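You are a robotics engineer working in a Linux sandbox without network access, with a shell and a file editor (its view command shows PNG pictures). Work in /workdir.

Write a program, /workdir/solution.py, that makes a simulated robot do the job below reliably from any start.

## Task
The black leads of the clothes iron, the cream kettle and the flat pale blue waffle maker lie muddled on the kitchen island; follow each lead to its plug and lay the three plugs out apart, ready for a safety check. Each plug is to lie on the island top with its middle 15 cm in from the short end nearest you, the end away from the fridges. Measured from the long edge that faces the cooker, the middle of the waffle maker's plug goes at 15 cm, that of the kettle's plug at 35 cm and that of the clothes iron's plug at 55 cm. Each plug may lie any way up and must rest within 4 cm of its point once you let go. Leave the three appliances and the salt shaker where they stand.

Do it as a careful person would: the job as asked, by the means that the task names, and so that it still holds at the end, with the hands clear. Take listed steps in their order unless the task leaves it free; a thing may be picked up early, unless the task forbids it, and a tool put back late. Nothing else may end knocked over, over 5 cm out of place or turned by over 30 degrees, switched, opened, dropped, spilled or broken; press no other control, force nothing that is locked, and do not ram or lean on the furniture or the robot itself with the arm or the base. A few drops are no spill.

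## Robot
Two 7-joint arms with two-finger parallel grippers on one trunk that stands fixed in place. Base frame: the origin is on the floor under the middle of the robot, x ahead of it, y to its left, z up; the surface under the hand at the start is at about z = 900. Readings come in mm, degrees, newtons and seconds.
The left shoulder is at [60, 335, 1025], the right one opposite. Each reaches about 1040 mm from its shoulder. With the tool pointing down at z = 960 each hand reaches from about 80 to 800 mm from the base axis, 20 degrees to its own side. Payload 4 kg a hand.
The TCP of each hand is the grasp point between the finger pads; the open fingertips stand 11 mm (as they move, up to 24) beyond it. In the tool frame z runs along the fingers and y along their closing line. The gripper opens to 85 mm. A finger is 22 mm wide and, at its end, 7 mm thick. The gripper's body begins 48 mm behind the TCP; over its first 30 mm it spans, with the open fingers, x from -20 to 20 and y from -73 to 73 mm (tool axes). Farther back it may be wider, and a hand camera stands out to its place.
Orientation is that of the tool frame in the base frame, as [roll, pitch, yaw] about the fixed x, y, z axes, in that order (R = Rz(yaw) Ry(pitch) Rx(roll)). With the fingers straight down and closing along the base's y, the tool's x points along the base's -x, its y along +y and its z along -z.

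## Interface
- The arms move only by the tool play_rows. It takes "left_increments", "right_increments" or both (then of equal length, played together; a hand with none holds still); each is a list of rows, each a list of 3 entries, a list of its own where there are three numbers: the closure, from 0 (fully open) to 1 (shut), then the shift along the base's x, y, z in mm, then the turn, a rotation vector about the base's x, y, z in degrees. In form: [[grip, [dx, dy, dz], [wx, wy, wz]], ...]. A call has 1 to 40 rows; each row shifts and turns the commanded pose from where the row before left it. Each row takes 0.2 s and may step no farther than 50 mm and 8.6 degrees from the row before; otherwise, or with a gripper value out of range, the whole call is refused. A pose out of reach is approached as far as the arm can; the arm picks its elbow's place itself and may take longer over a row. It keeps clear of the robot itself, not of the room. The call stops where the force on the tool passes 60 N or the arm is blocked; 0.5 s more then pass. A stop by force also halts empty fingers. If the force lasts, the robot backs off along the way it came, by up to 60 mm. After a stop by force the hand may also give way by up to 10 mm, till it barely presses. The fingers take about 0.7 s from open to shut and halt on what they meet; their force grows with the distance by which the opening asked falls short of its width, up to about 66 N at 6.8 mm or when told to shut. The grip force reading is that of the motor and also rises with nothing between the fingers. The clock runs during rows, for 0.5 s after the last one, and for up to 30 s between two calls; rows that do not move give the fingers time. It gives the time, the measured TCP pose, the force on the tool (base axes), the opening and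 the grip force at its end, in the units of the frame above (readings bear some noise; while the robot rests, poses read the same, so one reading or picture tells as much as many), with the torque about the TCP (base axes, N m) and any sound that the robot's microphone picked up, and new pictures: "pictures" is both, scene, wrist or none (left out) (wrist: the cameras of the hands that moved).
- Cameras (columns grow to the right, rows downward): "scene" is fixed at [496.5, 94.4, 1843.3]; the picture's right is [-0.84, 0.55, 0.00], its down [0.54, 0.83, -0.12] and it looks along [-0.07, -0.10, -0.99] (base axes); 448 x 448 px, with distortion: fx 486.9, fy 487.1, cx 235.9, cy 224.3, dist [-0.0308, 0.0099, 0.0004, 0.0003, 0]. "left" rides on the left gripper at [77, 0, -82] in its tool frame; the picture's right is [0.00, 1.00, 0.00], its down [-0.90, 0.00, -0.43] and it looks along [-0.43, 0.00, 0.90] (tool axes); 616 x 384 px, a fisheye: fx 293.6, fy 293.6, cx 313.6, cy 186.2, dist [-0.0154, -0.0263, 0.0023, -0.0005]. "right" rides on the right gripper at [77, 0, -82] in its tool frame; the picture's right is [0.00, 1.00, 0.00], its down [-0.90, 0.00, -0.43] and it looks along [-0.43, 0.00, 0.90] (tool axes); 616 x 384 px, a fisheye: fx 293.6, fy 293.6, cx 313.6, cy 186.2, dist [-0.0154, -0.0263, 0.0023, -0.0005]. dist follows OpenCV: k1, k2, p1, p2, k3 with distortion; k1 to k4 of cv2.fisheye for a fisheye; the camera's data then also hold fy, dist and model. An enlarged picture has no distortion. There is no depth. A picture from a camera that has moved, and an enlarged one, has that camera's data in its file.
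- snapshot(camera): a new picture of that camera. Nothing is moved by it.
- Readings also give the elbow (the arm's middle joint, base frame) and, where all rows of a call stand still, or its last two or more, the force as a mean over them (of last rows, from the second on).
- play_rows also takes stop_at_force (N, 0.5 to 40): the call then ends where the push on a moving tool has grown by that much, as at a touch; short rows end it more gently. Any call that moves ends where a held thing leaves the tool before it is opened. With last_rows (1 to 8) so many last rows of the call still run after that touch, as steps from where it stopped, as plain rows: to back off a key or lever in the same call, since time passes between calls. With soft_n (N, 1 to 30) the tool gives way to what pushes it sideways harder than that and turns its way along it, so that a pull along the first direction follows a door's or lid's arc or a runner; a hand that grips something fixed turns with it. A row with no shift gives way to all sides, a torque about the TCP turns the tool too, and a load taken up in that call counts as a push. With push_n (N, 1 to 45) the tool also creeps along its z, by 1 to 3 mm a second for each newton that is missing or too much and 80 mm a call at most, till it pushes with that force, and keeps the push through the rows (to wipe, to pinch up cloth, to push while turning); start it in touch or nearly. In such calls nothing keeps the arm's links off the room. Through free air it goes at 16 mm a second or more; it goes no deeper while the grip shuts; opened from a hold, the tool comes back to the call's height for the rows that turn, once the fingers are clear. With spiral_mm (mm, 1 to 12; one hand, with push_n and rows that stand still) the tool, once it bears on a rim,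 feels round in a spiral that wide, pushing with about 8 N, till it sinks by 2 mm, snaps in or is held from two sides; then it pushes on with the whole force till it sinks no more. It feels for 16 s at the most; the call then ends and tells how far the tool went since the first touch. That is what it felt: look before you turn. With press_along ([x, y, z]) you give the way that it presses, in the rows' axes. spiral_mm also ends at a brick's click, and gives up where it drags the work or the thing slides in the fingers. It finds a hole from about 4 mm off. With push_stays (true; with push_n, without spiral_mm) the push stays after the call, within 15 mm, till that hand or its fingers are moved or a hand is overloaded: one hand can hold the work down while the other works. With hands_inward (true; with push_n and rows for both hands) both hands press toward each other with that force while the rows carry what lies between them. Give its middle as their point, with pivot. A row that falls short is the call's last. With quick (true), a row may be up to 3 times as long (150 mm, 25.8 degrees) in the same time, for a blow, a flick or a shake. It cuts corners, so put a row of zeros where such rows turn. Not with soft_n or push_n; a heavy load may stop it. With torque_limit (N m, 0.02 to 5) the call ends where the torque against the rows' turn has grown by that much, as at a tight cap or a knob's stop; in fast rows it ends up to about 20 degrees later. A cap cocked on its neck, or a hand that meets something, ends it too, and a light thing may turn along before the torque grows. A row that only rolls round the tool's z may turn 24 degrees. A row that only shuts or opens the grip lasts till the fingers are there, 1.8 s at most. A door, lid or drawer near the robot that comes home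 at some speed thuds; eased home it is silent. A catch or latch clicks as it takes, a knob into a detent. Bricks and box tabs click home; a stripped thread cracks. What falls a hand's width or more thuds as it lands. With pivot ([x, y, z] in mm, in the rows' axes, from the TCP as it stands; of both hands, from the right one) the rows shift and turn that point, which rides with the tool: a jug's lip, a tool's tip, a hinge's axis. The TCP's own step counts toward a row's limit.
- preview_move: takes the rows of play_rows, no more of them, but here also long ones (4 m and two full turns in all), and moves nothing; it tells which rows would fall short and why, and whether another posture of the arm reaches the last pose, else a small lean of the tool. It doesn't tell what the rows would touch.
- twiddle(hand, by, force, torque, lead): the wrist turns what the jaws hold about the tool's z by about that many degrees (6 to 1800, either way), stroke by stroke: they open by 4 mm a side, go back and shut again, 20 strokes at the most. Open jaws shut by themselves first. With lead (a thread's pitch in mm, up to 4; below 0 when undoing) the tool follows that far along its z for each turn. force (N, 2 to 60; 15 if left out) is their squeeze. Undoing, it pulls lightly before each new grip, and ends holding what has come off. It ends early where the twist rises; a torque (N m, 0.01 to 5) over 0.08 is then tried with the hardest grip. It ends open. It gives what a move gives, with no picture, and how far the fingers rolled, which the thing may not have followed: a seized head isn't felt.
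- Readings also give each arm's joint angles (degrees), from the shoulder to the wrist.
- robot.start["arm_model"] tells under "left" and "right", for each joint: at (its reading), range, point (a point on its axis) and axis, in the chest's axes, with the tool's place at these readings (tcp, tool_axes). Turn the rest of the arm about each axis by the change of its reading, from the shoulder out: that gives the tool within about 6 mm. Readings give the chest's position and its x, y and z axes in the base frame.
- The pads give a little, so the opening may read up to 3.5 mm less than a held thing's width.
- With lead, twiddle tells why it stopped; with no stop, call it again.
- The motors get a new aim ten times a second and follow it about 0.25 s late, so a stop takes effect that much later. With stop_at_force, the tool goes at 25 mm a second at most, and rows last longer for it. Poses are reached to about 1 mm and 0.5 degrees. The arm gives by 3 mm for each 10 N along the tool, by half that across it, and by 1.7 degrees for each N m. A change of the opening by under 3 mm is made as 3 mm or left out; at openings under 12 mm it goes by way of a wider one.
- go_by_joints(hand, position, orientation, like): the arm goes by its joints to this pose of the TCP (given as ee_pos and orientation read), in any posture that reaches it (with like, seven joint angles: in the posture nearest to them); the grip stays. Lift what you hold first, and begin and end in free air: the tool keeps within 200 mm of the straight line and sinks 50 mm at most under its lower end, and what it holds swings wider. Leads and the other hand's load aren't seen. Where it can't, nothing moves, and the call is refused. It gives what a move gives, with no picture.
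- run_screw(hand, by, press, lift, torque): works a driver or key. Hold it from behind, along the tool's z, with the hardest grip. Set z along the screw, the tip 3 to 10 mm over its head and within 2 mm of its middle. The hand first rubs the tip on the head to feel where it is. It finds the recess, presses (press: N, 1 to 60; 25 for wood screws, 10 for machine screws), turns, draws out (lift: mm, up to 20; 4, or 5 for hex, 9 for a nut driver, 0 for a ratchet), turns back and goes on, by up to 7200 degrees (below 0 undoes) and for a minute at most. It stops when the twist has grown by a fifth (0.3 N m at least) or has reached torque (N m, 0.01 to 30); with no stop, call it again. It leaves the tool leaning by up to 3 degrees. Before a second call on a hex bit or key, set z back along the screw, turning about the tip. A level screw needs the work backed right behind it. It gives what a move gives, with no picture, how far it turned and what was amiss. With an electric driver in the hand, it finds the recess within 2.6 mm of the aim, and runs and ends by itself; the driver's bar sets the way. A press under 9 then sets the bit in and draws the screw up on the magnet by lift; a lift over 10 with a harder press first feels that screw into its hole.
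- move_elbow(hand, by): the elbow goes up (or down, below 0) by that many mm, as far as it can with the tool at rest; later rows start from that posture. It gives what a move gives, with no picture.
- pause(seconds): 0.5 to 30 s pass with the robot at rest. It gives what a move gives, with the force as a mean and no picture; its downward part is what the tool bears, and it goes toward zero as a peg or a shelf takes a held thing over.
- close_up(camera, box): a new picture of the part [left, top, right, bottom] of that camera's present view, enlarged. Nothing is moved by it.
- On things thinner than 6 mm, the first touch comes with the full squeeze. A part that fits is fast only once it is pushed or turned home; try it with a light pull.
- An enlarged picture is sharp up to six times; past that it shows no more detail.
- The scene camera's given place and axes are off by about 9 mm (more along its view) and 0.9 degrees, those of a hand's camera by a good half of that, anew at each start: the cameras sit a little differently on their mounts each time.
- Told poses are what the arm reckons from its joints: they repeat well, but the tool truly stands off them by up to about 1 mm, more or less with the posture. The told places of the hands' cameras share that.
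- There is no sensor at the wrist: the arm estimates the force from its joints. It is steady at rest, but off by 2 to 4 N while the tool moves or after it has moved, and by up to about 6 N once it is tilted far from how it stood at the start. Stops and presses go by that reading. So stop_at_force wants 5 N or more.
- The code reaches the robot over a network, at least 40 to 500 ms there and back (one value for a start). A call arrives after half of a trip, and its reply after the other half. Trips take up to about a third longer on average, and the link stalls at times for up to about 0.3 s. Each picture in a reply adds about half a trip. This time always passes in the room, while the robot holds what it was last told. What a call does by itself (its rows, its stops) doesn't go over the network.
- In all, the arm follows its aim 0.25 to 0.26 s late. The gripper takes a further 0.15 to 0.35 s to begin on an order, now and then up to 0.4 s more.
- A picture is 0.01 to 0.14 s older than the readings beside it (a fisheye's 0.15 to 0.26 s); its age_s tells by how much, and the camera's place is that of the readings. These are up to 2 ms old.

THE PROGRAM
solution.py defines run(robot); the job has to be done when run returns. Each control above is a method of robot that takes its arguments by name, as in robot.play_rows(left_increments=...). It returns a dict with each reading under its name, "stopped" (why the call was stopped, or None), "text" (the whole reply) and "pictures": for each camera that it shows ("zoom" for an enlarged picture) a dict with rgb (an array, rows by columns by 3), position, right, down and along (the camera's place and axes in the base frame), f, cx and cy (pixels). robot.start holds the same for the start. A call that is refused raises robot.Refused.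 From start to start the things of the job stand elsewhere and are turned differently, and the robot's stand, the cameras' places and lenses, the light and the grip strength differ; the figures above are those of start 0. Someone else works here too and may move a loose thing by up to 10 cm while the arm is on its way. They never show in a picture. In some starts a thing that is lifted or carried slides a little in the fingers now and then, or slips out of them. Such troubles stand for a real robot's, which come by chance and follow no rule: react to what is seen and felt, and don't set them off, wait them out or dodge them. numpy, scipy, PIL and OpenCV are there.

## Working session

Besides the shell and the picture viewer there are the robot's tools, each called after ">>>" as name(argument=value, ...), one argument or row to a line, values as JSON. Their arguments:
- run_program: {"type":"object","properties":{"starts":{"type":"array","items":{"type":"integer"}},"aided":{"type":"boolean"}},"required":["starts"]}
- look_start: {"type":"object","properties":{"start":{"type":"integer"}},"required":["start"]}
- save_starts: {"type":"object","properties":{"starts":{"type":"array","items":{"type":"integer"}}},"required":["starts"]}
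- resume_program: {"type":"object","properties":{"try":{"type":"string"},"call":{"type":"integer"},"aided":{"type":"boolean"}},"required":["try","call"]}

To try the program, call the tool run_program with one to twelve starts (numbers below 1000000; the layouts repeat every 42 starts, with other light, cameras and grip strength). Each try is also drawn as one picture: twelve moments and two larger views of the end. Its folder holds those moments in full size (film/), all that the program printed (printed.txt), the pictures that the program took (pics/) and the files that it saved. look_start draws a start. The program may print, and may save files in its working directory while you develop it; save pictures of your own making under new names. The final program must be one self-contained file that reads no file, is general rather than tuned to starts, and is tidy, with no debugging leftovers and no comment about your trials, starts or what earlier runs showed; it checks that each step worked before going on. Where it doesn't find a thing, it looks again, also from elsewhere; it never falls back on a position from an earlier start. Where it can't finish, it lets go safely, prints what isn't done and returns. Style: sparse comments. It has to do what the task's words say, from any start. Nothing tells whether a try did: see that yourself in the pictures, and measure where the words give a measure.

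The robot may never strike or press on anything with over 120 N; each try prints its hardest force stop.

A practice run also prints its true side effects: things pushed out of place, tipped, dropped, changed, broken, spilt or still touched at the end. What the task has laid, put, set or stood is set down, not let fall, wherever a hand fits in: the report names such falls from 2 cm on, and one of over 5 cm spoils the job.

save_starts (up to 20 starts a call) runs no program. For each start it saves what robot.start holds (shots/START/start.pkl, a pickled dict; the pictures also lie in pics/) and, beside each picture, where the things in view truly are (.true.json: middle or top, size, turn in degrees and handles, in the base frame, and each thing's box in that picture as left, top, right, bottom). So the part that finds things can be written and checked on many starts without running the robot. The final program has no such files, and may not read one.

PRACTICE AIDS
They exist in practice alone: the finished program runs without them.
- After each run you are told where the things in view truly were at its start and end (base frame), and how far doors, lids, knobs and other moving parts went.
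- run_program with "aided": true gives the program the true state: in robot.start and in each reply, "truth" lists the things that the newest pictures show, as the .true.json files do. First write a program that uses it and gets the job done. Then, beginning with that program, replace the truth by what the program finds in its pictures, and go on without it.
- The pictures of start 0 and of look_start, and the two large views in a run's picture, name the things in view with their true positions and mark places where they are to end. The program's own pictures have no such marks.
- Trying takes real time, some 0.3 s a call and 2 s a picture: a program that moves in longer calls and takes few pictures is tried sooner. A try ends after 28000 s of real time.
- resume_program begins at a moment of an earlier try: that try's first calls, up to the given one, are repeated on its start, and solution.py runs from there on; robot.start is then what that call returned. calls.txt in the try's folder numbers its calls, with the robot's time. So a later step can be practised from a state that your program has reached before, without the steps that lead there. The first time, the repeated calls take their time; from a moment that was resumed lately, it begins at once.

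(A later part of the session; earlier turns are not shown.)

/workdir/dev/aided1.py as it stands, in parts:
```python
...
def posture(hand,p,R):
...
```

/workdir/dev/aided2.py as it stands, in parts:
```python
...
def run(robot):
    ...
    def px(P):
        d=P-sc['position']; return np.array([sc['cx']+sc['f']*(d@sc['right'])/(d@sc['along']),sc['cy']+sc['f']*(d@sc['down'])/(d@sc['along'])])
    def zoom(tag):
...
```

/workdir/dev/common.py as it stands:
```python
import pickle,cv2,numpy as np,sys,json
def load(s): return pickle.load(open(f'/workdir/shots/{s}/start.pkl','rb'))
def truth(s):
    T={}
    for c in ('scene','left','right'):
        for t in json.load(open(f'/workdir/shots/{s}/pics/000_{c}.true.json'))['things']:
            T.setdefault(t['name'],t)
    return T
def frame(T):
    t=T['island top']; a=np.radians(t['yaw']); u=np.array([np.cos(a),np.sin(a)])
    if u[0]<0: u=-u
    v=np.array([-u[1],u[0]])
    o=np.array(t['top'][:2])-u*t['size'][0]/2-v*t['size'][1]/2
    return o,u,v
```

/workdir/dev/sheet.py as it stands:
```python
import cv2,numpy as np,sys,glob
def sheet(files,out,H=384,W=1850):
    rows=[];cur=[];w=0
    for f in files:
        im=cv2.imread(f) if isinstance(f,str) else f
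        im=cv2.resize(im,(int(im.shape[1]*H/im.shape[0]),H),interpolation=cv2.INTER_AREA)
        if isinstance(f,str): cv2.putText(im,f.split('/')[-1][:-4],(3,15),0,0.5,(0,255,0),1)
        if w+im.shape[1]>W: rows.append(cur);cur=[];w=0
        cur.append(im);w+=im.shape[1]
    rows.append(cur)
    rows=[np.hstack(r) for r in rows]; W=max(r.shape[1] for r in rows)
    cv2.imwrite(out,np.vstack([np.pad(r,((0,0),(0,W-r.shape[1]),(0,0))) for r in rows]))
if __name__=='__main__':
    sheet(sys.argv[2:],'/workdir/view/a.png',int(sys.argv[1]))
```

```bash
cd /workdir; for s in 22 23 29 38; do echo == $s; grep -E "^(move|  (grip|over|free|end)|MOVED|view|   off|   stop)" runs/008_start$s/log.txt | awk '/^move/{print; n=substr($2,1,1); next} /^  (grip|over|free|end)/{ if ($1=="end"||$1=="over") print; else if($1=="grip") print "  grip",$2; next} {print}' | cut -c1-125 | sed 's/  */ /g' | head -${N:-24}; done; grep -l MOVED runs/008*/log.txt; grep -h "view off\|park" runs/008*/log.txt | cut -c1-150 | sort | uniq -c | sort -rn | head -12
```

```text
== 22
move waffle iron plug right cost 19 -10 -10 dy -27 [ 513. -257. 938. -124. -14. -3.]
 grip 36.0
 over w( 156, 151, 52) y-105 t 29 k( 279, 293, 21) y 79 t 1 i( 205, 385, 20) y -86 t 25 [ 6. 141. 173.] 47.9
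 stopped stopped in row 9 (right hand): the force on the tool changed by as much as was asked; the commanded pose now lies 
 end w( 232, 153, 20) y-106 t 25 k( 279, 293, 21) y 79 t 1 i( 205, 385, 20) y -86 t 25 [ 83. 141. 173.] 79.8
move iron plug left cost 10 10 0 dy 0 [611. -4. 938. 229. 8. -7.]
 grip 36.0
 over w( 232, 153, 20) y-106 t 25 k( 279, 293, 21) y 79 t 1 i( 150, 550, 53) y -86 t 25 [ 83. 141. 1.] 93.2
 stopped stopped in row 9 (left hand): the force on the tool changed by as much as was asked; the commanded pose now lies o
 end w( 232, 153, 20) y-106 t 25 k( 279, 293, 21) y 79 t 1 i( 149, 549, 20) y -85 t 25 [ 83. 141. 0.] 124.8
move kettle base plug left cost 19 40 0 dy -45 [ 598. -122. 938. 214. 22. -33.]
 grip 36.0
 over w( 232, 153, 20) y-106 t 25 k( 142, 353, 59) y 42 t 28 i( 149, 549, 20) y -85 t 25 [83. 9. 0.] 138.1
 stopped stopped in row 9 (left hand): the force on the tool changed by as much as was asked; the commanded pose now lies o
 end w( 232, 153, 20) y-106 t 25 k( 248, 345, 21) y 63 t 52 i( 149, 549, 20) y -85 t 25 [83. 98. 0.] 171.6
move waffle iron plug right cost 6 0 0 dy -5 [ 466. -188. 938. -151. 0. 0.]
 grip 36.0
 over w( 151, 152, 51) y-111 t 29 k( 248, 345, 21) y 63 t 52 i( 149, 549, 20) y -85 t 25 [ 3. 98. 0.] 182.5
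 stopped stopped in row 8 (right hand): the force on the tool changed by as much as was asked; the commanded pose now lies 
 end w( 214, 154, 20) y-118 t 25 k( 248, 345, 21) y 63 t 52 i( 149, 549, 20) y -85 t 25 [64. 98. 0.] 215.4
move waffle iron plug right cost 6 0 0 dy -3 [ 454. -174. 938. -163. 0. 0.]
 grip 36.0
 over w( 149, 148, 54) y-120 t 25 k( 248, 345, 21) y 63 t 52 i( 149, 549, 20) y -85 t 25 [ 1. 98. 0.] 226.6
 stopped stopped in row 9 (right hand): the force on the tool changed by as much as was asked; the commanded pose now lies 
== 23
move waffle iron plug right cost 7 0 0 dy 7 [ 598. -121. 938. -16. 0. 0.]
 grip 36.0
 over w( 149, 149, 56) y 36 t 9 k( 245, 360, 21) y 19 t 6 i( 201, 438, 21) y 20 t 1 [ 1. 96. 123.] 42.8
 stopped stopped in row 9 (right hand): the force on the tool changed by as much as was asked; the commanded pose now lies 
 end w( 247, 196, 19) y 30 t 27 k( 245, 360, 21) y 19 t 6 i( 201, 438, 21) y 20 t 1 [108. 96. 123.] 70.4
move iron plug left cost 11 10 0 dy 0 [717. 107. 938. 155. -4. -9.]
 grip 36.0
 over w( 247, 196, 19) y 30 t 27 k( 245, 360, 21) y 19 t 6 i( 150, 550, 55) y 20 t 1 [108. 96. 1.] 82.6
 stopped stopped in row 9 (left hand): the force on the tool changed by as much as was asked; the commanded pose now lies o
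 end w( 247, 196, 19) y 30 t 27 k( 245, 360, 21) y 19 t 6 i( 154, 550, 21) y -5 t 6 [108. 96. 5.] 114.2
move kettle base plug left cost 13 20 0 dy 12 [693. 21. 938. 154. -9. -18.]
 grip 39.4
 off left [ 0. 1. -5. 0. 1. 0.] [ 20. 32. -7. 82. 5. 47. -14.] (np.float64(560.7040997489617), np.float64(47.2514
 over w( 217, 157, 20) y 60 t 23 k( 149, 351, 47) y 30 t 27 i( 155, 551, 21) y -5 t 6 [68. 2. 6.] 129.4
 stopped stopped in row 8 (left hand): the force on the tool changed by as much as was asked; the commanded pose now lies o
 end w( 217, 157, 20) y 60 t 23 k( 139, 361, 19) y 26 t 29 i( 155, 551, 21) y -5 t 6 [68. 15. 6.] 161.9
move waffle iron plug right cost 7 0 0 dy -2 [ 530. -103. 938. -165. 0. 0.]
 grip 36.0
 over w( 151, 149, 56) y 58 t 23 k( 139, 361, 19) y 26 t 29 i( 155, 551, 21) y -5 t 6 [ 1. 15. 6.] 172.6
 stopped stopped in row 9 (right hand): the force on the tool changed by as much as was asked; the commanded pose now lies 
 end w( 185, 168, 19) y 28 t 27 k( 139, 361, 19) y 26 t 29 i( 155, 551, 21) y -5 t 6 [40. 15. 6.] 203.9
move waffle iron plug right cost 6 0 0 dy 3 [515. -73. 938. -17. 0. 0.]
 grip 36.0
 over w( 151, 150, 53) y 31 t 27 k( 139, 361, 19) y 26 t 29 i( 155, 551, 21) y -5 t 6 [ 2. 15. 6.] 213.3
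== 29
move waffle iron plug left cost 24 20 10 dy 52 [710. -86. 938. 100. -18. -13.]
 grip 38.9
 over w( 151, 147, 57) y-165 t 11 k( 98, 218, 23) y -19 t 40 i( 290, 500, 21) y-119 t 3 [ 3. 142. 149.] 56.0
 stopped stopped in row 9 (left hand): the force on the tool changed by as much as was asked; the commanded pose now lies o
 end w( 152, 190, 20) y 176 t 29 k( 115, 234, 22) y -15 t 30 i( 290, 500, 21) y-119 t 3 [ 41. 121. 149.] 95.5
move iron plug left cost 33 40 -10 dy 0 [859. 53. 938. 192. 0. -41.]
 grip 36.0
 over w( 152, 190, 20) y 176 t 29 k( 115, 234, 22) y -15 t 30 i( 148, 544, 59) y-124 t 18 [ 41. 121. 6.] 109.5
 stopped stopped in row 9 (left hand): the force on the tool changed by as much as was asked; the commanded pose now lies o
 end w( 152, 190, 20) y 176 t 29 k( 115, 234, 22) y -15 t 30 i( 110, 558, 18) y-100 t 90 [ 41. 121. 41.] 148.3
move kettle base plug left cost 10 10 0 dy -30 [547. -12. 938. 120. -9. -5.]
 grip 36.0
 over w( 147, 271, 30) y 156 t 47 k( 150, 349, 56) y -44 t 19 i( 110, 558, 18) y-100 t 90 [122. 1. 41.] 162.2
 stopped stopped in row 9 (left hand): the force on the tool changed by as much as was asked; the commanded pose now lies o
 end w( 157, 284, 20) y 150 t 35 k( 174, 360, 21) y -69 t 15 i( 110, 558, 18) y-100 t 90 [135. 27. 41.] 202.1
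move waffle iron plug right cost 7 0 0 dy 31 [612. -6. 938. -75. 0. 0.]
 grip 36.0
 over w( 152, 149, 55) y-179 t 28 k( 140, 302, 22) y -64 t 14 i( 110, 558, 18) y-100 t 90 [ 3. 48. 41.] 216.0
 stopped stopped in row 9 (right hand): the force on the tool changed by as much as was asked; the commanded pose now lies 
 end w( 151, 197, 21) y 164 t 28 k( 137, 301, 21) y -49 t 16 i( 110, 558, 18) y-100 t 90 [48. 50. 41.] 250.0
move waffle iron plug right cost 6 0 0 dy 11 [546. -63. 938. -61. 0. 0.]
 grip 36.0
 over w( 148, 150, 54) y 175 t 27 k( 138, 297, 23) y -60 t 21 i( 110, 558, 18) y-100 t 90 [ 2. 53. 41.] 261.1
 stopped stopped in row 9 (right hand): the force on the tool changed by as much as was asked; the commanded pose now lies 
== 38
move waffle iron plug right cost 6 0 0 dy -4 [ 609. -223. 938. -47. 0. 0.]
 grip 35.9
 over w( 150, 148, 56) y 174 t 1 k( 161, 290, 21) y -43 t 2 i( 248, 418, 21) y-134 t 11 [ 1. 60. 164.] 49.2
 stopped stopped in row 9 (right hand): the force on the tool changed by as much as was asked; the commanded pose now lies 
 end w( 172, 148, 20) y 144 t 43 k( 161, 291, 21) y -43 t 2 i( 248, 418, 21) y-134 t 11 [ 23. 60. 164.] 82.9
move iron plug left cost 14 20 0 dy 0 [736. -11. 938. 181. 0. -20.]
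 grip 35.9
 over w( 172, 148, 20) y 144 t 43 k( 161, 291, 21) y -43 t 2 i( 149, 551, 55) y-134 t 11 [23. 60. 1.] 98.2
 stopped stopped in row 9 (left hand): the force on the tool changed by as much as was asked; the commanded pose now lies o
 end w( 172, 148, 20) y 144 t 43 k( 161, 291, 21) y -43 t 2 i( 151, 551, 21) y-132 t 11 [23. 60. 2.] 133.1
move kettle base plug left cost 7 0 0 dy -19 [585. -40. 938. 272. 0. 0.]
 grip 35.9
 stopped stopped in row 5 (left hand): the held thing left the tool; the commanded pose is now the measured one
 off left [-23. -35. 0. 14. -0. 0.] [ 34. 51. 1. 40. -1. 89. -119.] (np.float64(695.2377747947482), np.fl
 over w( 172, 148, 19) y 143 t 43 k( 164, 290, 21) y -45 t 1 i( 151, 551, 21) y-132 t 11 [23. 61. 2.] 144.8
 end w( 172, 148, 19) y 143 t 43 k( 164, 290, 21) y -45 t 1 i( 151, 551, 21) y-132 t 11 [23. 61. 2.] 175.0
move kettle base plug left cost 7 0 0 dy -20 [586. -42. 938. 270. 0. 0.]
 grip 42.5
 off left [-1. -1. -8. -1. 0. -0.] [ 24. 53. -21. 40. 17. 89. -107.] (np.float64(695.2377747947482), np.float64(
 over w( 156, 227, 16) y 142 t 45 k( 143, 343, 37) y -71 t 59 i( 151, 551, 21) y-132 t 11 [78. 9. 2.] 191.8
 stopped stopped in row 6 (left hand): the force on the tool changed by as much as was asked; the commanded pose now lies o
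 end w( 159, 235, 20) y 134 t 43 k( 170, 311, 21) y -54 t 1 i( 151, 551, 21) y-132 t 11 [86. 44. 2.] 223.9
move waffle iron plug right cost 6 0 0 dy 20 [544. -78. 938. -91. 0. 0.]
 grip 36.6
      1 view off right [190, 290, 200, -45, -10, -10] [-24.  27. -79. -44.  17.   4.]
      1 view off right [190, 290, 200, -45, -10, -10] [-18. -67.  -1.   2.  10.   7.]
      1 view off right [190, 290, 200, -45, -10, -10] [-164.    1.  -23.    1.    4.   -4.]
      1 view off right [-10, 190, 240, -18, -12, -27] [ 41. -69. -64. -26.   6.  13.]
      1 view off right [-10, 190, 240, -18, -12, -27] [ 187.  -42. -121.  -71.   20.   21.]
      1 view off right [-10, 190, 240, -18, -12, -27] [ 175. -126.  -38.  -23.   11.   21.]
      1 park [array([-1., -1.,  1., -0.,  0., -0.]), array([ 0., -0., -0.,  0., -0.,  0.])]
      1 park [array([-1.,  2.,  1., -0., -0., -0.]), array([-0.,  0., -0.,  0., -0., -0.])]
      1 park [array([-0., -2.,  2., -0., -0., -0.]), array([ 0., -0.,  0.,  0., -0., -0.])]
      1 park [array([ 1., -1., -0., -0., -0.,  0.]), array([ 0., -0.,  1.,  0., -0., -0.])]
      1 park [array([ 1., -1., -0., -0.,  0., -0.]), array([0., 0., 0., 0., 0., 0.])]
      1 park [array([ 1., -1.,  1.,  0.,  0.,  0.]), array([ 2., -1.,  0.,  0.,  0.,  0.])]
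```

```bash
cd /workdir/dev; cat > zs.py <<'E'
from common import *
from sheet import sheet
u=np.array([1,-1,0])/2**.5; v=np.array([1,1,0])/2**.5
out=[]
for run in sys.argv[1:]:
    d=pickle.load(open(f'/workdir/runs/{run}/out.pkl','rb')); O=d['O']
    a,b=np.mgrid[-10:420,60:640]; P=O+a[...,None]*u+b[...,None]*v+[0,0,15]
    for s in [s for s in d['shots'] if s['cam']=='zoom'][::2][:6]:
        p=s['pic']; c=(P-p['position'])@np.array([p['right'],p['down'],p['along']]).T
        im=cv2.remap(p['rgb'][:,:,::-1],(p['cx']+p['f']*c[...,0]/c[...,2]).astype('f4'),(p['cy']+p['f']*c[...,1]/c[...,2]).astype('f4'),cv2.INTER_LINEAR)
        for g in (150,350,550): cv2.circle(im,(g-60,160),40,(0,255,0),1)
        cv2.putText(im,run[-2:]+s['tag'],(5,30),0,1,(0,255,255),2); out.append(im)
sheet(out,'/workdir/view/a.png',225)
E
python3 zs.py 008_start22 008_start23 008_start29 008_start38
```

```text
(no output)
```

View /workdir/view/a.png

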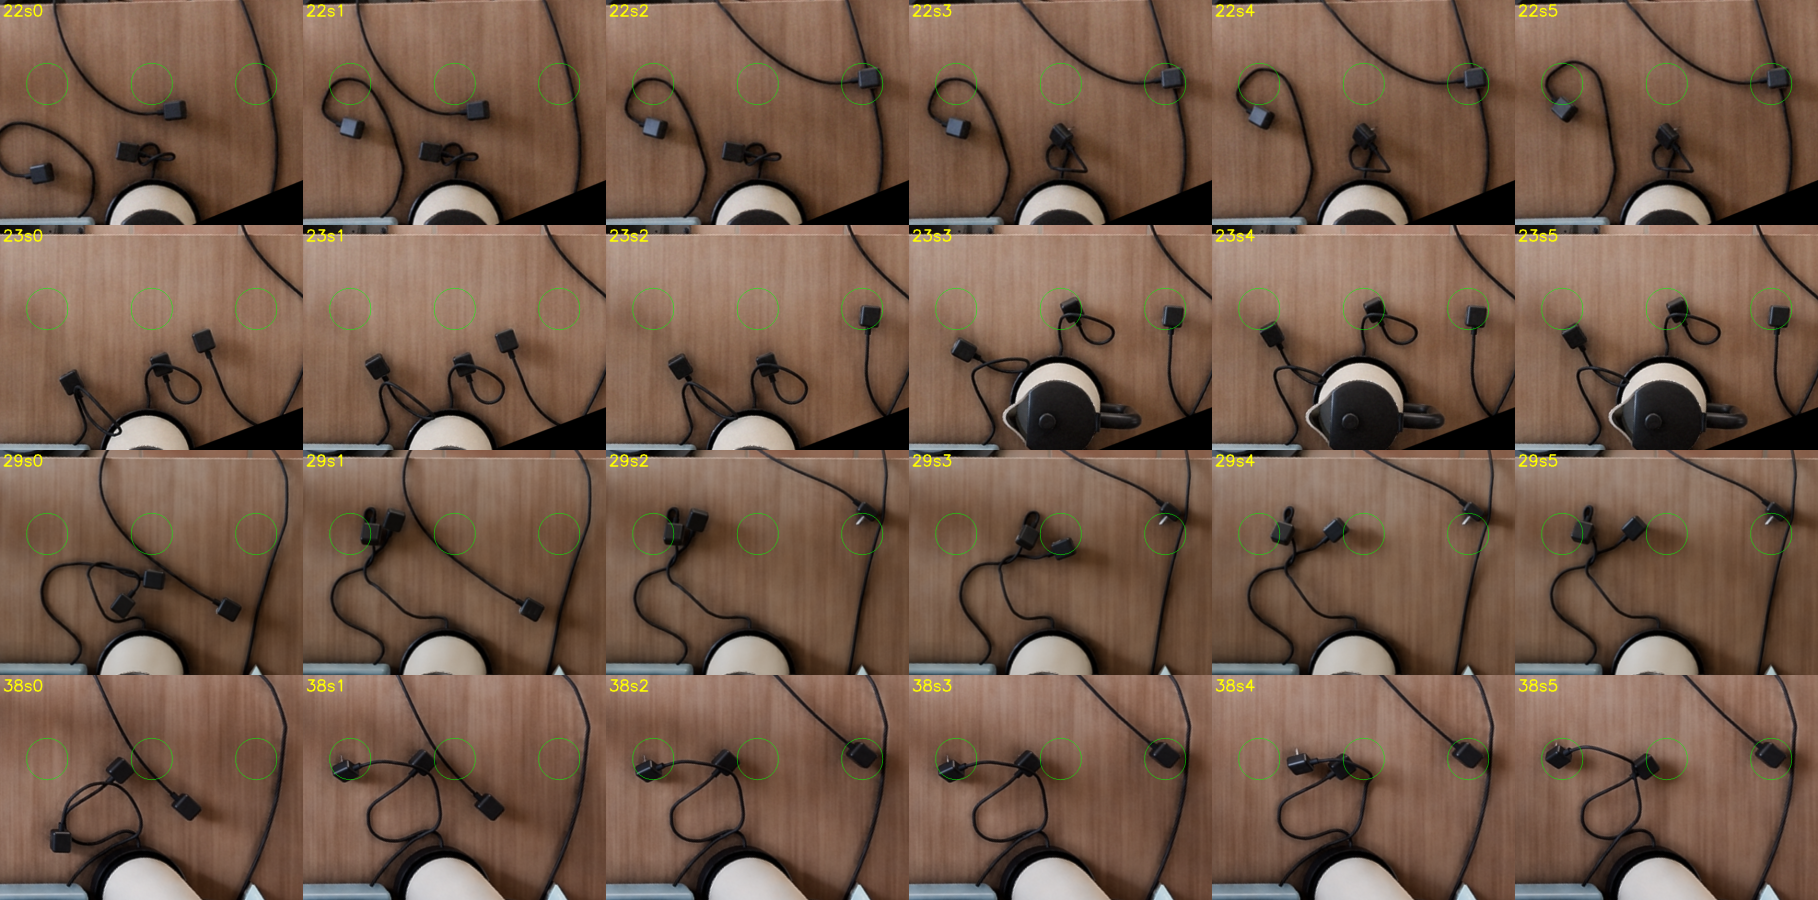

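```bash
cd /workdir/dev; python3 - <<'E'
import pickle,glob,numpy as np
for f in sorted(glob.glob('../runs/008*/out.pkl')):
    d=pickle.load(open(f,'rb'))
    for n in ('kettle base','waffle iron'):
        L=[(k,tuple(int(x) for x in t[n]['centre'][:2])) for k,t in d['truths'].items() if n in t]
        ch=[L[i] for i in range(len(L)) if i==0 or np.abs(np.subtract(L[i][1],L[i-1][1])).max()>2]
        if len(ch)>1: print(f,n,ch)
E
cd ..; grep -B4 -A1 "view off" runs/008*/log.txt | cut -c1-210 | sed 's/  */ /g;s/runs.008_start//;s/log.txt//' | head -24; grep -A9 "^move kettle" runs/008_start23/log.txt | head -9 | cut -c1-140| sed 's/  */ /g'; grep -h "set  " runs/008_start24/log.txt | cut -c1-40
```

```text
../runs/008_start23/out.pkl kettle base [('s0', (799, -120)), ('s3', (729, -49))]
../runs/008_start24/out.pkl waffle iron [('s0', (670, -373)), ('s3', (665, -353))]
26/- over w( 153, 148, 21) y 127 t 1 k( 149, 348, 54) y-150 t 7 i( 156, 536, 18) y -72 t 37 [ 4. 1. 15.] 138.7
26/- stopped stopped in row 9 (left hand): the force on the tool changed by as much as was asked; the commanded pose now lies on the row's line, as far along as the tool got
26/- set [0.0, 0.8, 0.5] 940 w( 149, 153, 21) y 127 t 15 k( 151, 348, 22) y-149 t 7 i( 156, 536, 18) y -72 t 37 [ 4. 2. 15.] 141.5
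26/- free w( 150, 154, 21) y 123 t 17 k( 157, 363, 21) y-142 t 3 i( 156, 536, 18) y -72 t 37 [ 4. 16. 15.] 145.0
26/:view off right [190, 290, 200, -45, -10, -10] [-18. -67. -1. 2. 10. 7.]
26/:view off right [-10, 190, 240, -18, -12, -27] [ 175. -126. -38. -23. 11. 21.]
26/- end w( 150, 154, 21) y 123 t 17 k( 157, 363, 21) y-142 t 3 i( 156, 536, 18) y -72 t 37 [ 4. 16. 15.] 171.6
--
38/- over w( 149, 150, 50) y 156 t 44 k( 170, 311, 21) y -54 t 1 i( 151, 551, 21) y-132 t 11 [ 1. 44. 2.] 237.3
38/- stopped stopped in row 9 (right hand): the force on the tool changed by as much as was asked; the commanded pose now lies on the row's line, as far along as the tool got
38/- set [-0.5, -0.9, 1.1] 939 w( 148, 150, 16) y 156 t 44 k( 170, 311, 21) y -54 t 1 i( 151, 551, 21) y-132 t 11 [ 2. 44. 2.] 240.2
38/- free w( 147, 153, 17) y 146 t 44 k( 169, 312, 21) y -54 t 0 i( 151, 551, 21) y-132 t 11 [ 5. 43. 2.] 243.9
38/:view off right [-10, 190, 240, -18, -12, -27] [ 41. -69. -64. -26. 6. 13.]
38/:view off right [190, 290, 200, -45, -10, -10] [-164. 1. -23. 1. 4. -4.]
38/- end w( 147, 153, 17) y 146 t 44 k( 169, 312, 21) y -54 t 0 i( 151, 551, 21) y-132 t 11 [ 5. 43. 2.] 266.8
--
38/- over w( 171, 151, 26) y-180 t 90 k( 170, 312, 56) y -54 t 1 i( 151, 551, 21) y-132 t 11 [22. 42. 2.] 278.7
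38/- set [-0.9, -1.9, -2.1] 972 w( 172, 152, 26) y-180 t 90 k( 171, 313, 54) y -55 t 1 i( 151, 551, 21) y-132 t 11 [23. 42. 2.] 279.8
38/- off right [ 3. 7. -41. -1. 0. -0.] [176. -60. 95. 58. 58. 91. 24.] (np.float64(667.6691294433415), np.float64(84.13275875478617), np.float64(56.998354912559876))
38/- free w( 170, 157, 27) y 177 t 84 k( 168, 324, 21) y -57 t 1 i( 151, 551, 21) y-132 t 11 [22. 32. 2.] 283.3
38/:view off right [-10, 190, 240, -18, -12, -27] [ 187. -42. -121. -71. 20. 21.]
38/:view off right [190, 290, 200, -45, -10, -10] [-24. 27. -79. -44. 17. 4.]
38/- end w( 170, 157, 27) y 177 t 84 k( 168, 324, 21) y -57 t 1 i( 151, 551, 21) y-132 t 11 [22. 32. 2.] 306.8
move kettle base plug left cost 13 20 0 dy 12 [693. 21. 938. 154. -9. -18.]
 hovr w( 247, 196, 19) y 30 t 27 k( 245, 360, 21) y 19 t 6 i( 154, 550, 21) y -5 t 6 [108. 96. 5.] 119.2
 down w( 247, 196, 19) y 30 t 27 k( 239, 369, 19) y 10 t 31 i( 154, 550, 21) y -5 t 6 [108. 92. 5.] 120.8
 grip 39.4 w( 247, 196, 19) y 30 t 27 k( 246, 363, 20) y 18 t 26 i( 154, 550, 21) y -5 t 6 [108. 97. 5.] 126.7
 off left [ 0. 1. -5. 0. 1. 0.] [ 20. 32. -7. 82. 5. 47. -14.] (np.float64(560.7040997489617), np.float64(47.251498958972256), n
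 over w( 217, 157, 20) y 60 t 23 k( 149, 351, 47) y 30 t 27 i( 155, 551, 21) y -5 t 6 [68. 2. 6.] 129.4
 stopped stopped in row 8 (left hand): the force on the tool changed by as much as was asked; the commanded pose now lies on the row's lin
 set [-2.8, 3.1, 0.8] 945 w( 217, 157, 20) y 60 t 23 k( 147, 351, 25) y 30 t 27 i( 155, 551, 21) y -5 t 6 [68. 3. 6.] 131.6
 free w( 217, 157, 20) y 60 t 23 k( 139, 361, 19) y 26 t 29 i( 155, 551, 21) y -5 t 6 [68. 15. 6.] 135.6
  set  [0.6, -0.9, 1.4] 939 w( 151, 150,
  set  [0.5, -3.2, 1.0] 938 w( 151, 154,
  set  [1.0, -4.4, 1.2] 941 w( 192, 167,
  set  [1.1, -0.4, 0.9] 940 w( 151, 149,
```

```bash
cd /workdir/dev; python3 - <<'E'
import pickle,glob,numpy as np
from aided1 import *
for s,tags in ((26,('park','s0','s3')),(38,('park','s4','s5'))):
    d=pickle.load(open(f'../runs/008_start{s}/out.pkl','rb'))
    for x in d['shots']:
        h=x['cam']
        if h=='right' and x['tag'] in tags or (h=='left' and x['tag'] in('park','s0') and s==26):
            r=x['read']; M=Rot.from_euler('xyz',r[h+'_orientation'],degrees=True).as_matrix()
            print(s,x['tag'],h,np.round(r[h+'_joint angles']).astype(int),np.round(r[h+'_elbow']).astype(int),np.round(posture(h,np.array(r[h+'_ee_pos']),M)).astype(int))
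E
grep -A7 "^move kettle" ../runs/008_start24/log.txt | head -7 | cut -c1-140| sed 's/  */ /g'
```

```text
26 park right [  3  -8  29  98   4  89 131] [   2 -339 1442] [492  89 135]
26 park left [-40  -4  -6  95  -1  89 -36] [  33  314 1444] [501  89 -38]
26 s0 right [ 51  24 -32  69  41  97  83] [ 172 -202 1410] [608  91  92]
26 s0 right [ 30  42 -25  40  31 100  92] [ 305 -197 1340] [693  98  99]
26 s0 right [-20  32 -40  65  -2  94 126] [ 265 -413 1383] [619  97 140]
26 s0 right [-47  -2 -35  99 -24  81 136] [  43 -321 1445] [479  80 133]
26 s0 left [-25  22 -23  72 -17  63 -36] [ 197  401 1416] [595  66 -30]
26 s0 left [ -1  36 -24  62  -8  59 -50] [ 302  339 1369] [630  61 -40]
26 s0 left [-10  12 -12  85 -24  70 -96] [ 141  350 1437] [544  70 -95]
26 s3 right [ 90 -29  66 101   9  75  96] [  69 -527 1396] [479  80 133]
26 s3 right [144 -45 100  68  22  97 108] [ 306 -492 1326] [619  97 140]
26 s3 right [175 -48  96  57  54 106  82] [ 371 -343 1308] [656  91 110]
26 s3 right [175 -49  90  62  58 106  77] [ 372 -344 1307] [640  88 109]
38 park right [-10  -7  18  97   2  89 134] [  12 -327 1443] [494  89 136]
38 s4 right [ 37   3  57  96 -26  84 142] [  87 -320 1445] [505  82 138]
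38 s4 right [ 13  35  36  58 -36 108 155] [ 299 -280 1368] [648 102 143]
38 s4 right [ 47  44  44  39 -17  98 117] [ 266 -118 1324] [699  98 104]
38 s4 right [ 96  22  50  76  12  81 111] [  49 -169 1414] [592  87  96]
38 s5 right [175 -37  94  86  51  94  58] [ 306 -338 1367] [553  75  87]
38 s5 right [176 -38  94  85  52  95  57] [ 312 -338 1362] [558  75  87]
38 s5 right [146 -59  79  58  43 111 100] [ 364 -519 1246] [649 102 143]
38 s5 right [110 -50  60  96  34  88  74] [ 175 -628 1299] [505  82 137]
move kettle base plug left cost 7 0 0 dy -5 [600. 7. 938. 255. 0. 0.]
 hovr w( 151, 154, 21) y 53 t 7 k( 189, 334, 21) y 120 t 13 i( 150, 548, 22) y-101 t 5 [ 5. 42. 1.] 122.6
 down w( 181, 160, 18) y 62 t 69 k( 173, 338, 22) y 131 t 33 i( 150, 548, 22) y-101 t 5 [33. 26. 1.] 124.4
 grip 43.8 w( 193, 165, 18) y 22 t 90 k( 180, 342, 22) y 130 t 32 i( 150, 548, 22) y-101 t 5 [46. 31. 1.] 130.2
 off left [-2. -9. -2. -1. -1. 0.] [ 11. 50. -46. 56. 32. 85. -116.] (np.float64(650.6946653336461), np.float64(80.842433607060
 over w( 191, 168, 19) y-178 t 90 k( 146, 349, 52) y 123 t 31 i( 150, 548, 22) y-101 t 5 [46. 4. 1.] 132.3
 stopped stopped in row 9 (left hand): the force on the tool changed by as much as was asked; the commanded pose now lies on the row's lin
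```

```bash
cd /workdir/dev; cat > data.py <<'E'
import pickle,glob,numpy as np,cv2,os
U=np.array([1,-1,0])/2**.5; V=np.array([1,1,0])/2**.5
NAMES=['waffle iron plug','kettle base plug','iron plug']
def runs(pat='008*'):
    for f in sorted(glob.glob(f'/workdir/runs/{pat}/out.pkl')):
        d=pickle.load(open(f,'rb')); d['name']=f.split('/')[-2]
        for s in d['shots']: s['pic']['cam']='scene' if s['cam']=='zoom' else s['cam']
        yield d
def pics(d,tag): return [s['pic'] for s in d['shots'] if s['tag']==tag]
def project(p,P):
    c=(P-p['position'])@np.array([p['right'],p['down'],p['along']]).T
    r=np.hypot(c[...,0],c[...,1])+1e-9
    if p.get('model')=='fisheye':
        t=np.arctan2(r,c[...,2]);k=p['dist']; s=t*(1+k[0]*t**2+k[1]*t**4+k[2]*t**6+k[3]*t**8)/r
    else: s=1/c[...,2]
    return p['cx']+p['f']*c[...,0]*s,p['cy']+p['f']*c[...,1]*s
E
cat > t2.py <<'E'
from data import *
from sheet import sheet
L=[]
for d in runs():
    for tag,T in d['truths'].items():
        for p in pics(d,tag):
            for n in NAMES:
                x,y=map(int,project(p,np.array(T[n]['centre'])+[0,0,15.])); im=p['rgb']
                if 40<x<im.shape[1]-40 and 40<y<(220 if p['cam']!='scene' else im.shape[0]-40) and p['cam']!='scene' or (p['cam']=='scene' and 40<x<400 and 40<y<im.shape[0]-40):
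                    c=im[y-40:y+40,x-40:x+40]; bg=np.percentile(c.reshape(-1,3),70,axis=0); m=np.median(c[36:45,36:45].reshape(-1,3),0)
                    if m[0]-m[2]<12: L.append((m[0]/bg[0],m,bg,c,d['name']))
L.sort(key=lambda l:-l[0]); print(len(L))
for l in L[:120:8]: print(round(l[0],2),l[1],l[2],l[4])
B=sorted(L,key=lambda l:(l[2][0]-l[2][2])/l[2][0])
sheet([l[3][:,:,::-1] for l in L[:96:4]+B[:48:4]],'/workdir/view/a.png',150)
E
python3 t2.py
```

```text
1135
0.98 [50. 48. 48.] [51. 49. 49.] 008_start29
0.84 [124. 133. 148.] [147. 118.  98.] 008_start23
0.83 [108. 118. 131.] [130. 103.  84.] 008_start23
0.67 [63. 69. 83.] [94. 78. 79.] 008_start22
0.62 [57. 63. 75.] [92. 73. 75.] 008_start22
0.59 [81. 82. 85.] [137. 114.  96.] 008_start23
0.56 [84. 85. 89.] [149. 118.  97.] 008_start23
0.56 [69. 68. 71.] [124.  90.  71.] 008_start22
0.54 [83. 76. 74.] [153. 122. 103.] 008_start23
0.53 [60. 58. 59.] [114.  85.  67.] 008_start29
0.5 [73. 81. 93.] [146. 110.  89.] 008_start22
0.48 [39. 39. 42.] [82. 62. 51.] 008_start32
0.47 [56. 53. 56.] [120.  84.  63.] 008_start22
0.45 [50. 49. 50.] [110.  76.  57.] 008_start22
0.45 [42. 41. 42.] [94. 65. 48.] 008_start22
```

View /workdir/view/a.png

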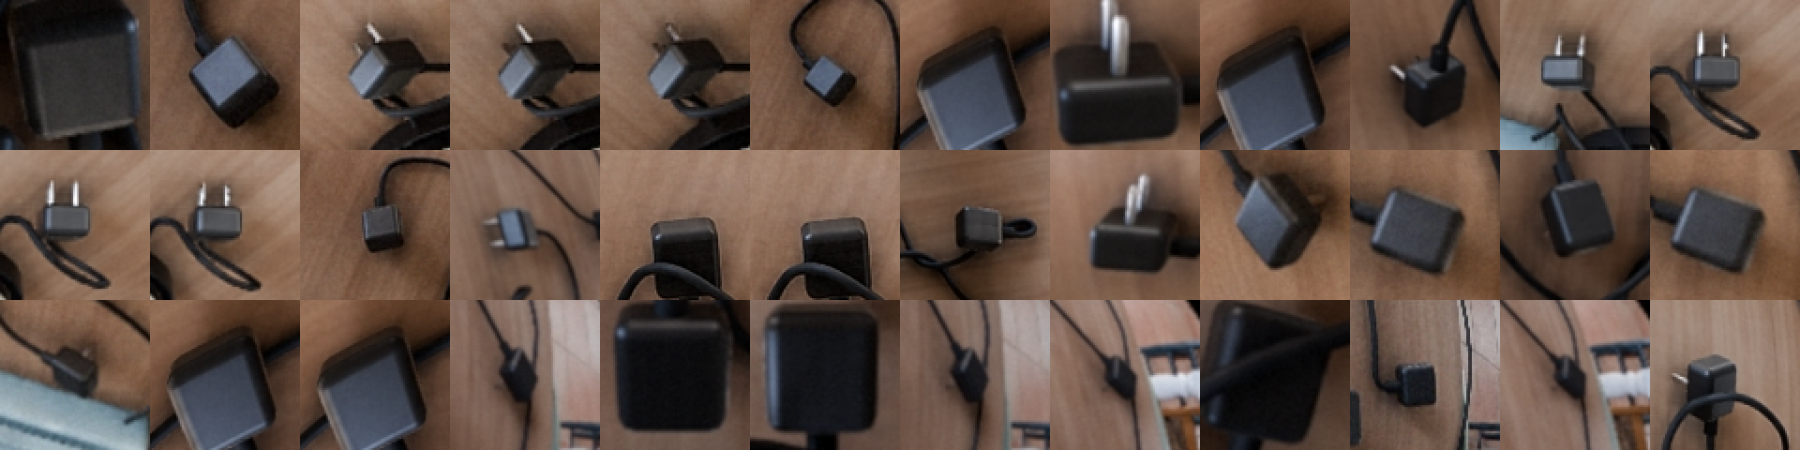

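```bash
cd /workdir/dev; cat > vision.py <<'E'
import itertools

import cv2
import numpy as np
from scipy import ndimage, optimize, spatial
from scipy.spatial.transform import Rotation

TOP = 900.0
LEAD_RADIUS = 3.3
KETTLE_HEIGHT = 245.0


def turn(degrees):
    return Rotation.from_rotvec(degrees, degrees=True).as_matrix()


def unit(v):
    return v / (np.linalg.norm(v, axis=-1, keepdims=True) + 1e-12)


def norm(v):
    return np.linalg.norm(v, axis=-1)


def disc(radius):
    return cv2.getStructuringElement(cv2.MORPH_ELLIPSE, (2 * radius + 1, 2 * radius + 1))


def lookup(image, x, y, outside):
    return ndimage.map_coordinates(image, [y, x], order=1, cval=outside)


class View:
    """A picture with its camera, and the outline of all that is black in it."""

    def __init__(self, picture, camera, mounts):
        self.picture, self.camera, self.mounts = picture, camera, mounts
        self.rgb = picture["rgb"].astype(np.float32)
        self.nudge = np.zeros(6)
        self.place()
        self.outline = self._outline()

    def place(self):
        told = Rotation.from_matrix([self.picture[k] for k in ("right", "down", "along")]).as_matrix()
        error = self.mounts[self.camera] + self.nudge
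        self.eye = np.asarray(self.picture["position"]) + error[:3] @ told
        self.axes = turn(error[3:]).T @ told

    def pixel(self, points):
        """Column, row and millimetres per pixel."""
        p = self.picture
        x, y, z = np.moveaxis((points - self.eye) @ self.axes.T, -1, 0)
        r = np.hypot(x, y) + 1e-9
        if p.get("model") == "fisheye":
            k, t = p["dist"], np.arctan2(r, z).clip(max=1.3)
            s = t * t
            gain, far = t * (1 + s * (k[0] + s * (k[1] + s * (k[2] + s * k[3])))) / r, np.hypot(r, z)
        else:
            k, far = p.get("dist", (0, 0)), z.clip(min=1)
            s = ((r / far) ** 2).clip(max=1)
            gain = (1 + s * (k[0] + s * k[1])) / far
        return p["cx"] + p["f"] * gain * x, p["cy"] + p.get("fy", p["f"]) * gain * y, far / p["f"]

    def _outline(self):
        rgb = cv2.GaussianBlur(self.rgb, (0, 0), 0.6)
        red, green, blue = cv2.split(rgb)
        warm = cv2.GaussianBlur(red - blue, (0, 0), 0.8)
        wood = (warm > 0.25 * red) & (red > 45)
        level = np.median(red[wood]) if wood.any() else 128.0

        def around(image):
            weight = cv2.GaussianBlur(wood.astype(np.float32), (0, 0), 9) + 1e-3
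            usual = np.median(image[wood]) if wood.any() else level
            return (cv2.GaussianBlur(image * wood, (0, 0), 9) + 1e-3 * usual) / weight

        ground = cv2.morphologyEx(red, cv2.MORPH_CLOSE, disc(9))
        black = np.maximum(0.62 - red / (ground + 1), 0.4 - red / around(red))
        grey = np.minimum(0.3 - warm / around(warm), 0.85 - (red + warm.clip(min=0) * 8) / (level + 40))
        grey[(green - red > 0.1 * green) & (blue - green < 0.6 * (green - red))] = -0.2
        mask = cv2.resize(np.maximum(black, grey), None, fx=2, fy=2, interpolation=cv2.INTER_CUBIC) > 0
        mask = mask.astype(np.uint8)
        if self.picture.get("model") == "fisheye":
            centre = self.picture["cx"], self.picture["cy"]
            for side in (-1, 1):
                finger = np.array([(85, 42), (150, 36), (200, 125), (280, 125), (280, 220), (140, 220), (85, 120)])
                cv2.fillPoly(mask, [np.int32(2 * (finger * (side, 1) + centre))], 1)
        mask = np.pad(mask, 40, constant_values=1)
        inside, outside = (cv2.distanceTransform(m, cv2.DIST_L2, 5) for m in (mask, 1 - mask))
        return cv2.GaussianBlur(inside - outside, (0, 0), 0.8) / 2

    def within(self, points, kettle=None):
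        """How far (mm) points lie inside the outline; what the view can't see counts as inside."""
        x, y, scale = self.pixel(points)
        depth = lookup(self.outline, 2 * x + 40.5, 2 * y + 40.5, 20.0) * scale
        if kettle is not None:
            ray = self.eye - points
            ray = ray[..., :2] * ((TOP + KETTLE_HEIGHT - points[..., 2:]) / ray[..., 2:]).clip(0, 1)
            offset = kettle - points[..., :2]
            along = ((offset * ray).sum(-1) / ((ray * ray).sum(-1) + 1e-9)).clip(0, 1)
            depth[(along > 0) & (norm(offset - ray * along[..., None]) < 80)] = 20.0
        return depth

    def on_plane(self, x, y, z):
        """Points at height z behind pixels of an enlarged picture."""
        p = self.picture
        rays = np.stack([(x - p["cx"]) / p["f"], (y - p["cy"]) / p["f"], np.ones_like(x)], -1) @ self.axes
        return self.eye + rays * ((z - self.eye[2]) / rays[..., 2])[..., None]


def calibrate(views, overview, wanted, kettle, first):
    """Shift and turn the cameras until the leads' centre lines agree in all views."""
    mounts = overview.mounts
    ridge = overview.outline[40:-40, 40:-40]
    y, x = np.nonzero((ridge > 0.5) & (ridge > cv2.dilate(ridge, disc(2)) - 0.15) & (cv2.dilate(ridge, disc(14)) < ridge + 1))
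    x, y = x / 2 - 0.25, y / 2 - 0.25
    seeds = overview.on_plane(x, y, TOP + 10)
    keep = wanted(seeds) & (overview.within(seeds) < LEAD_RADIUS + 1.5)
    keep = np.flatnonzero(keep)[np.unique(seeds[keep, :2] // 6, axis=0, return_index=True)[1]]
    if len(keep) < 30:
        return None
    x, y = x[keep], y[keep]
    hands = [v for v in views if v.camera != "scene"]

    def best_heights(tolerance, heights, shift=0.0):
        points = overview.on_plane(x[:, None], y[:, None], TOP + heights) + shift
        misses = sum(np.log1p(((LEAD_RADIUS - v.within(points)).clip(0, 25) / tolerance) ** 2) for v in hands)
        return points[np.arange(len(x)), misses.argmin(1)], misses.min(1)

    if first:
        shifts = [np.array([a, b, 0.0]) for a in range(-36, 37, 6) for b in range(-36, 37, 6)]
        shift = min(shifts, key=lambda s: best_heights(7.0, np.array([4.0, 14, 26]), s)[1].sum())
        mounts["scene"][:3] += overview.axes @ shift
    names = list(mounts)
    size = 6 * (len(names) + len(views))
    spread = np.concatenate([np.repeat([9, 0.7] if n == "scene" else [3.5, 0.35], 3) for n in names]
                            + [np.repeat([0.4, 0.06] if v.camera != "scene" else [0.01, 0.01], 3) for v in views])
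    if not first:
        spread[:6 * len(names)] /= 20
    error = np.concatenate([mounts[n] for n in names] + [v.nudge for v in views])
    prior = np.zeros(size) if first else error.copy()
    for view in views:
        view.place()
    for tolerance in (6, 4, 2.5, 1.5, 1, 1) if first else (1.5, 1):
        points, misses = best_heights(tolerance, np.arange(-6.0, 70, 1.5))
        points = points[misses <= np.percentile(misses, 85)]
        for _ in range(5):
            by_point = np.zeros((len(points), len(views), 3))
            by_camera = np.zeros((len(points), len(views), size))
            residual = np.zeros((len(points), len(views)))
            for i, view in enumerate(views):
                around = view.within(points[:, None] + 0.3 * np.vstack([np.zeros(3), np.eye(3), -np.eye(3)]), kettle)
                miss, slope = LEAD_RADIUS - around[:, 0], around[:, 1:4] - around[:, 4:]
                weight = (miss > -1.0) * (norm(slope) < 2) / np.hypot(tolerance, miss)
                residual[:, i], by_point[:, i] = weight * miss.clip(min=0), weight[:, None] * unit(slope)
                lever = np.hstack([by_point[:, i] @ view.axes.T,
                                   np.radians(np.cross(points - view.eye, by_point[:, i])) @ view.axes.T])
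                for block in (names.index(view.camera), len(names) + i):
                    by_camera[:, i, 6 * block:6 * block + 6] = -lever
            inverse = np.linalg.inv(by_point.transpose(0, 2, 1) @ by_point + np.eye(3) * 0.02 / tolerance ** 2)
            solve = inverse @ by_point.transpose(0, 2, 1)
            free = by_camera - by_point @ (solve @ by_camera)
            matrix = np.einsum("kvi,kvj->ij", free, by_camera, optimize=True) + np.diag(spread ** -2.0)
            pull = np.einsum("kvi,kv->i", free, residual) + (prior - error) / spread ** 2
            # The lowest stretches of lead lie on the top.
            low = np.argsort(points[:, 2])[len(points) // 20:len(points) // 5]
            rise = -(solve @ by_camera)[low, 2].mean(0)
            matrix += 25 * np.outer(rise, rise)
            pull += 25 * rise * (TOP + LEAD_RADIUS - points[low, 2].mean())
            step = np.linalg.solve(matrix, pull)
            points = points + (solve @ (residual - by_camera @ step)[..., None])[..., 0]
            error += step
            for owner, values in zip([mounts[n] for n in names] + [v.nudge for v in views], error.reshape(-1, 6)):
                owner[:] = values
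            for view in views:
                view.place()
    return float(np.median(np.min([v.within(points, kettle) for v in views], 0)))
E
cat > t3.py <<'E'
from data import *
from vision import *
from sheet import sheet
import time,sys
out=[]
for d in runs():
    O=d['O']; K=(O+419*U+336*V)[:2]
    mounts={c:np.zeros(6) for c in('scene','left','right')}
    wanted=lambda P:((P-O)@U>15)&((P-O)@U<380)&((P-O)@V>20)&((P-O)@V<680)&(norm(P[...,:2]-K)>110)
    for tag in ('s0','s2'):
        t=time.time(); vs=[View(p,p['cam'],mounts) for p in pics(d,tag)]; t1=time.time()
        q=calibrate(vs,vs[-2],wanted,K,tag=='s0')
        print(d['name'],tag,'%.2f'%q,'%.1f %.1f'%(t1-t,time.time()-t1),*[np.round(m,1) for m in mounts.values()] if tag=='s0' else '')
    if d['name'][-2:] in('23','26'):
        for v in vs[:6]:
            im=v.picture['rgb'][:,:,::-1].copy(); m=cv2.resize(v.outline[40:-40,40:-40],im.shape[1::-1])>0; im[m,1]=160; out.append(im)
sheet(out,'/workdir/view/a.png',384)
E
python3 t3.py
```

```text
008_start22 s0 2.72 0.4 0.3 [-2.5  1.9 11.8  0.1 -0.2  1.4] [-0.3 -5.6  4.1  0.6 -0.4 -0.1] [-4.9 -2.3 -5.  -0.2  0.6  0. ]
008_start22 s2 2.65 0.4 0.1
008_start23 s0 2.67 0.4 0.4 [ 0.9 -5.2 -2.6  0.3 -0.4 -0.1] [-1.6  0.4 -1.3  0.2  0.2 -0.5] [ 3.2  0.  -3.8 -0.   0.5  0.2]
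008_start23 s2 2.58 0.4 0.1
008_start24 s0 2.06 0.4 0.4 [  1.5   2.9 -15.3  -1.3  -0.2   0.6] [ 2.7 -3.3  5.5 -0.2 -0.3  0.7] [ 1.2 -3.1  2.1  0.1  0.4  0.2]
008_start24 s2 2.01 0.4 0.1
008_start26 s0 2.21 0.4 0.4 [  5.1   0.5 -14.4   0.1   1.    1. ] [-6.5 -0.6 -5.7  0.1  0.1  0.2] [ 0.3  1.4 -4.1  0.2  0.2 -0.4]
008_start26 s2 2.65 0.3 0.1
008_start29 s0 2.49 0.4 0.4 [  0.9  -0.1 -25.5   0.1   0.2  -0.3] [ 0.2  4.1  4.5 -0.2  0.2  0.5] [ -4.8   4.2 -12.5  -0.2   0.4  -0. ]
008_start29 s2 2.27 0.3 0.1
008_start32 s0 2.62 0.3 0.5 [ -3.6   6.8 -16.8  -0.3  -0.4  -0.4] [ -0.7   0.8 -15.9  -0.    0.   -0.2] [-5.2  0.9 -5.5 -0.2 -0.3 -0.1]
008_start32 s2 2.72 0.4 0.1
008_start38 s0 2.00 0.4 0.4 [ 2.5 -1.3 -3.3  0.6  0.1  0.3] [ -0.4   3.1 -12.2  -0.7  -0.1   0.1] [ 0.4  1.6 -5.9 -0.2  0.2 -0.4]
008_start38 s2 2.05 0.3 0.1
008_start4 s0 2.66 0.4 0.5 [ -3.   -2.5 -22.9  -0.1  -0.3  -0.2] [ 3.2  0.9 -1.8 -0.1 -0.1 -0.2] [-1.5  2.4 -2.1  0.   0.1 -0.4]
008_start4 s2 2.75 0.4 0.1
```

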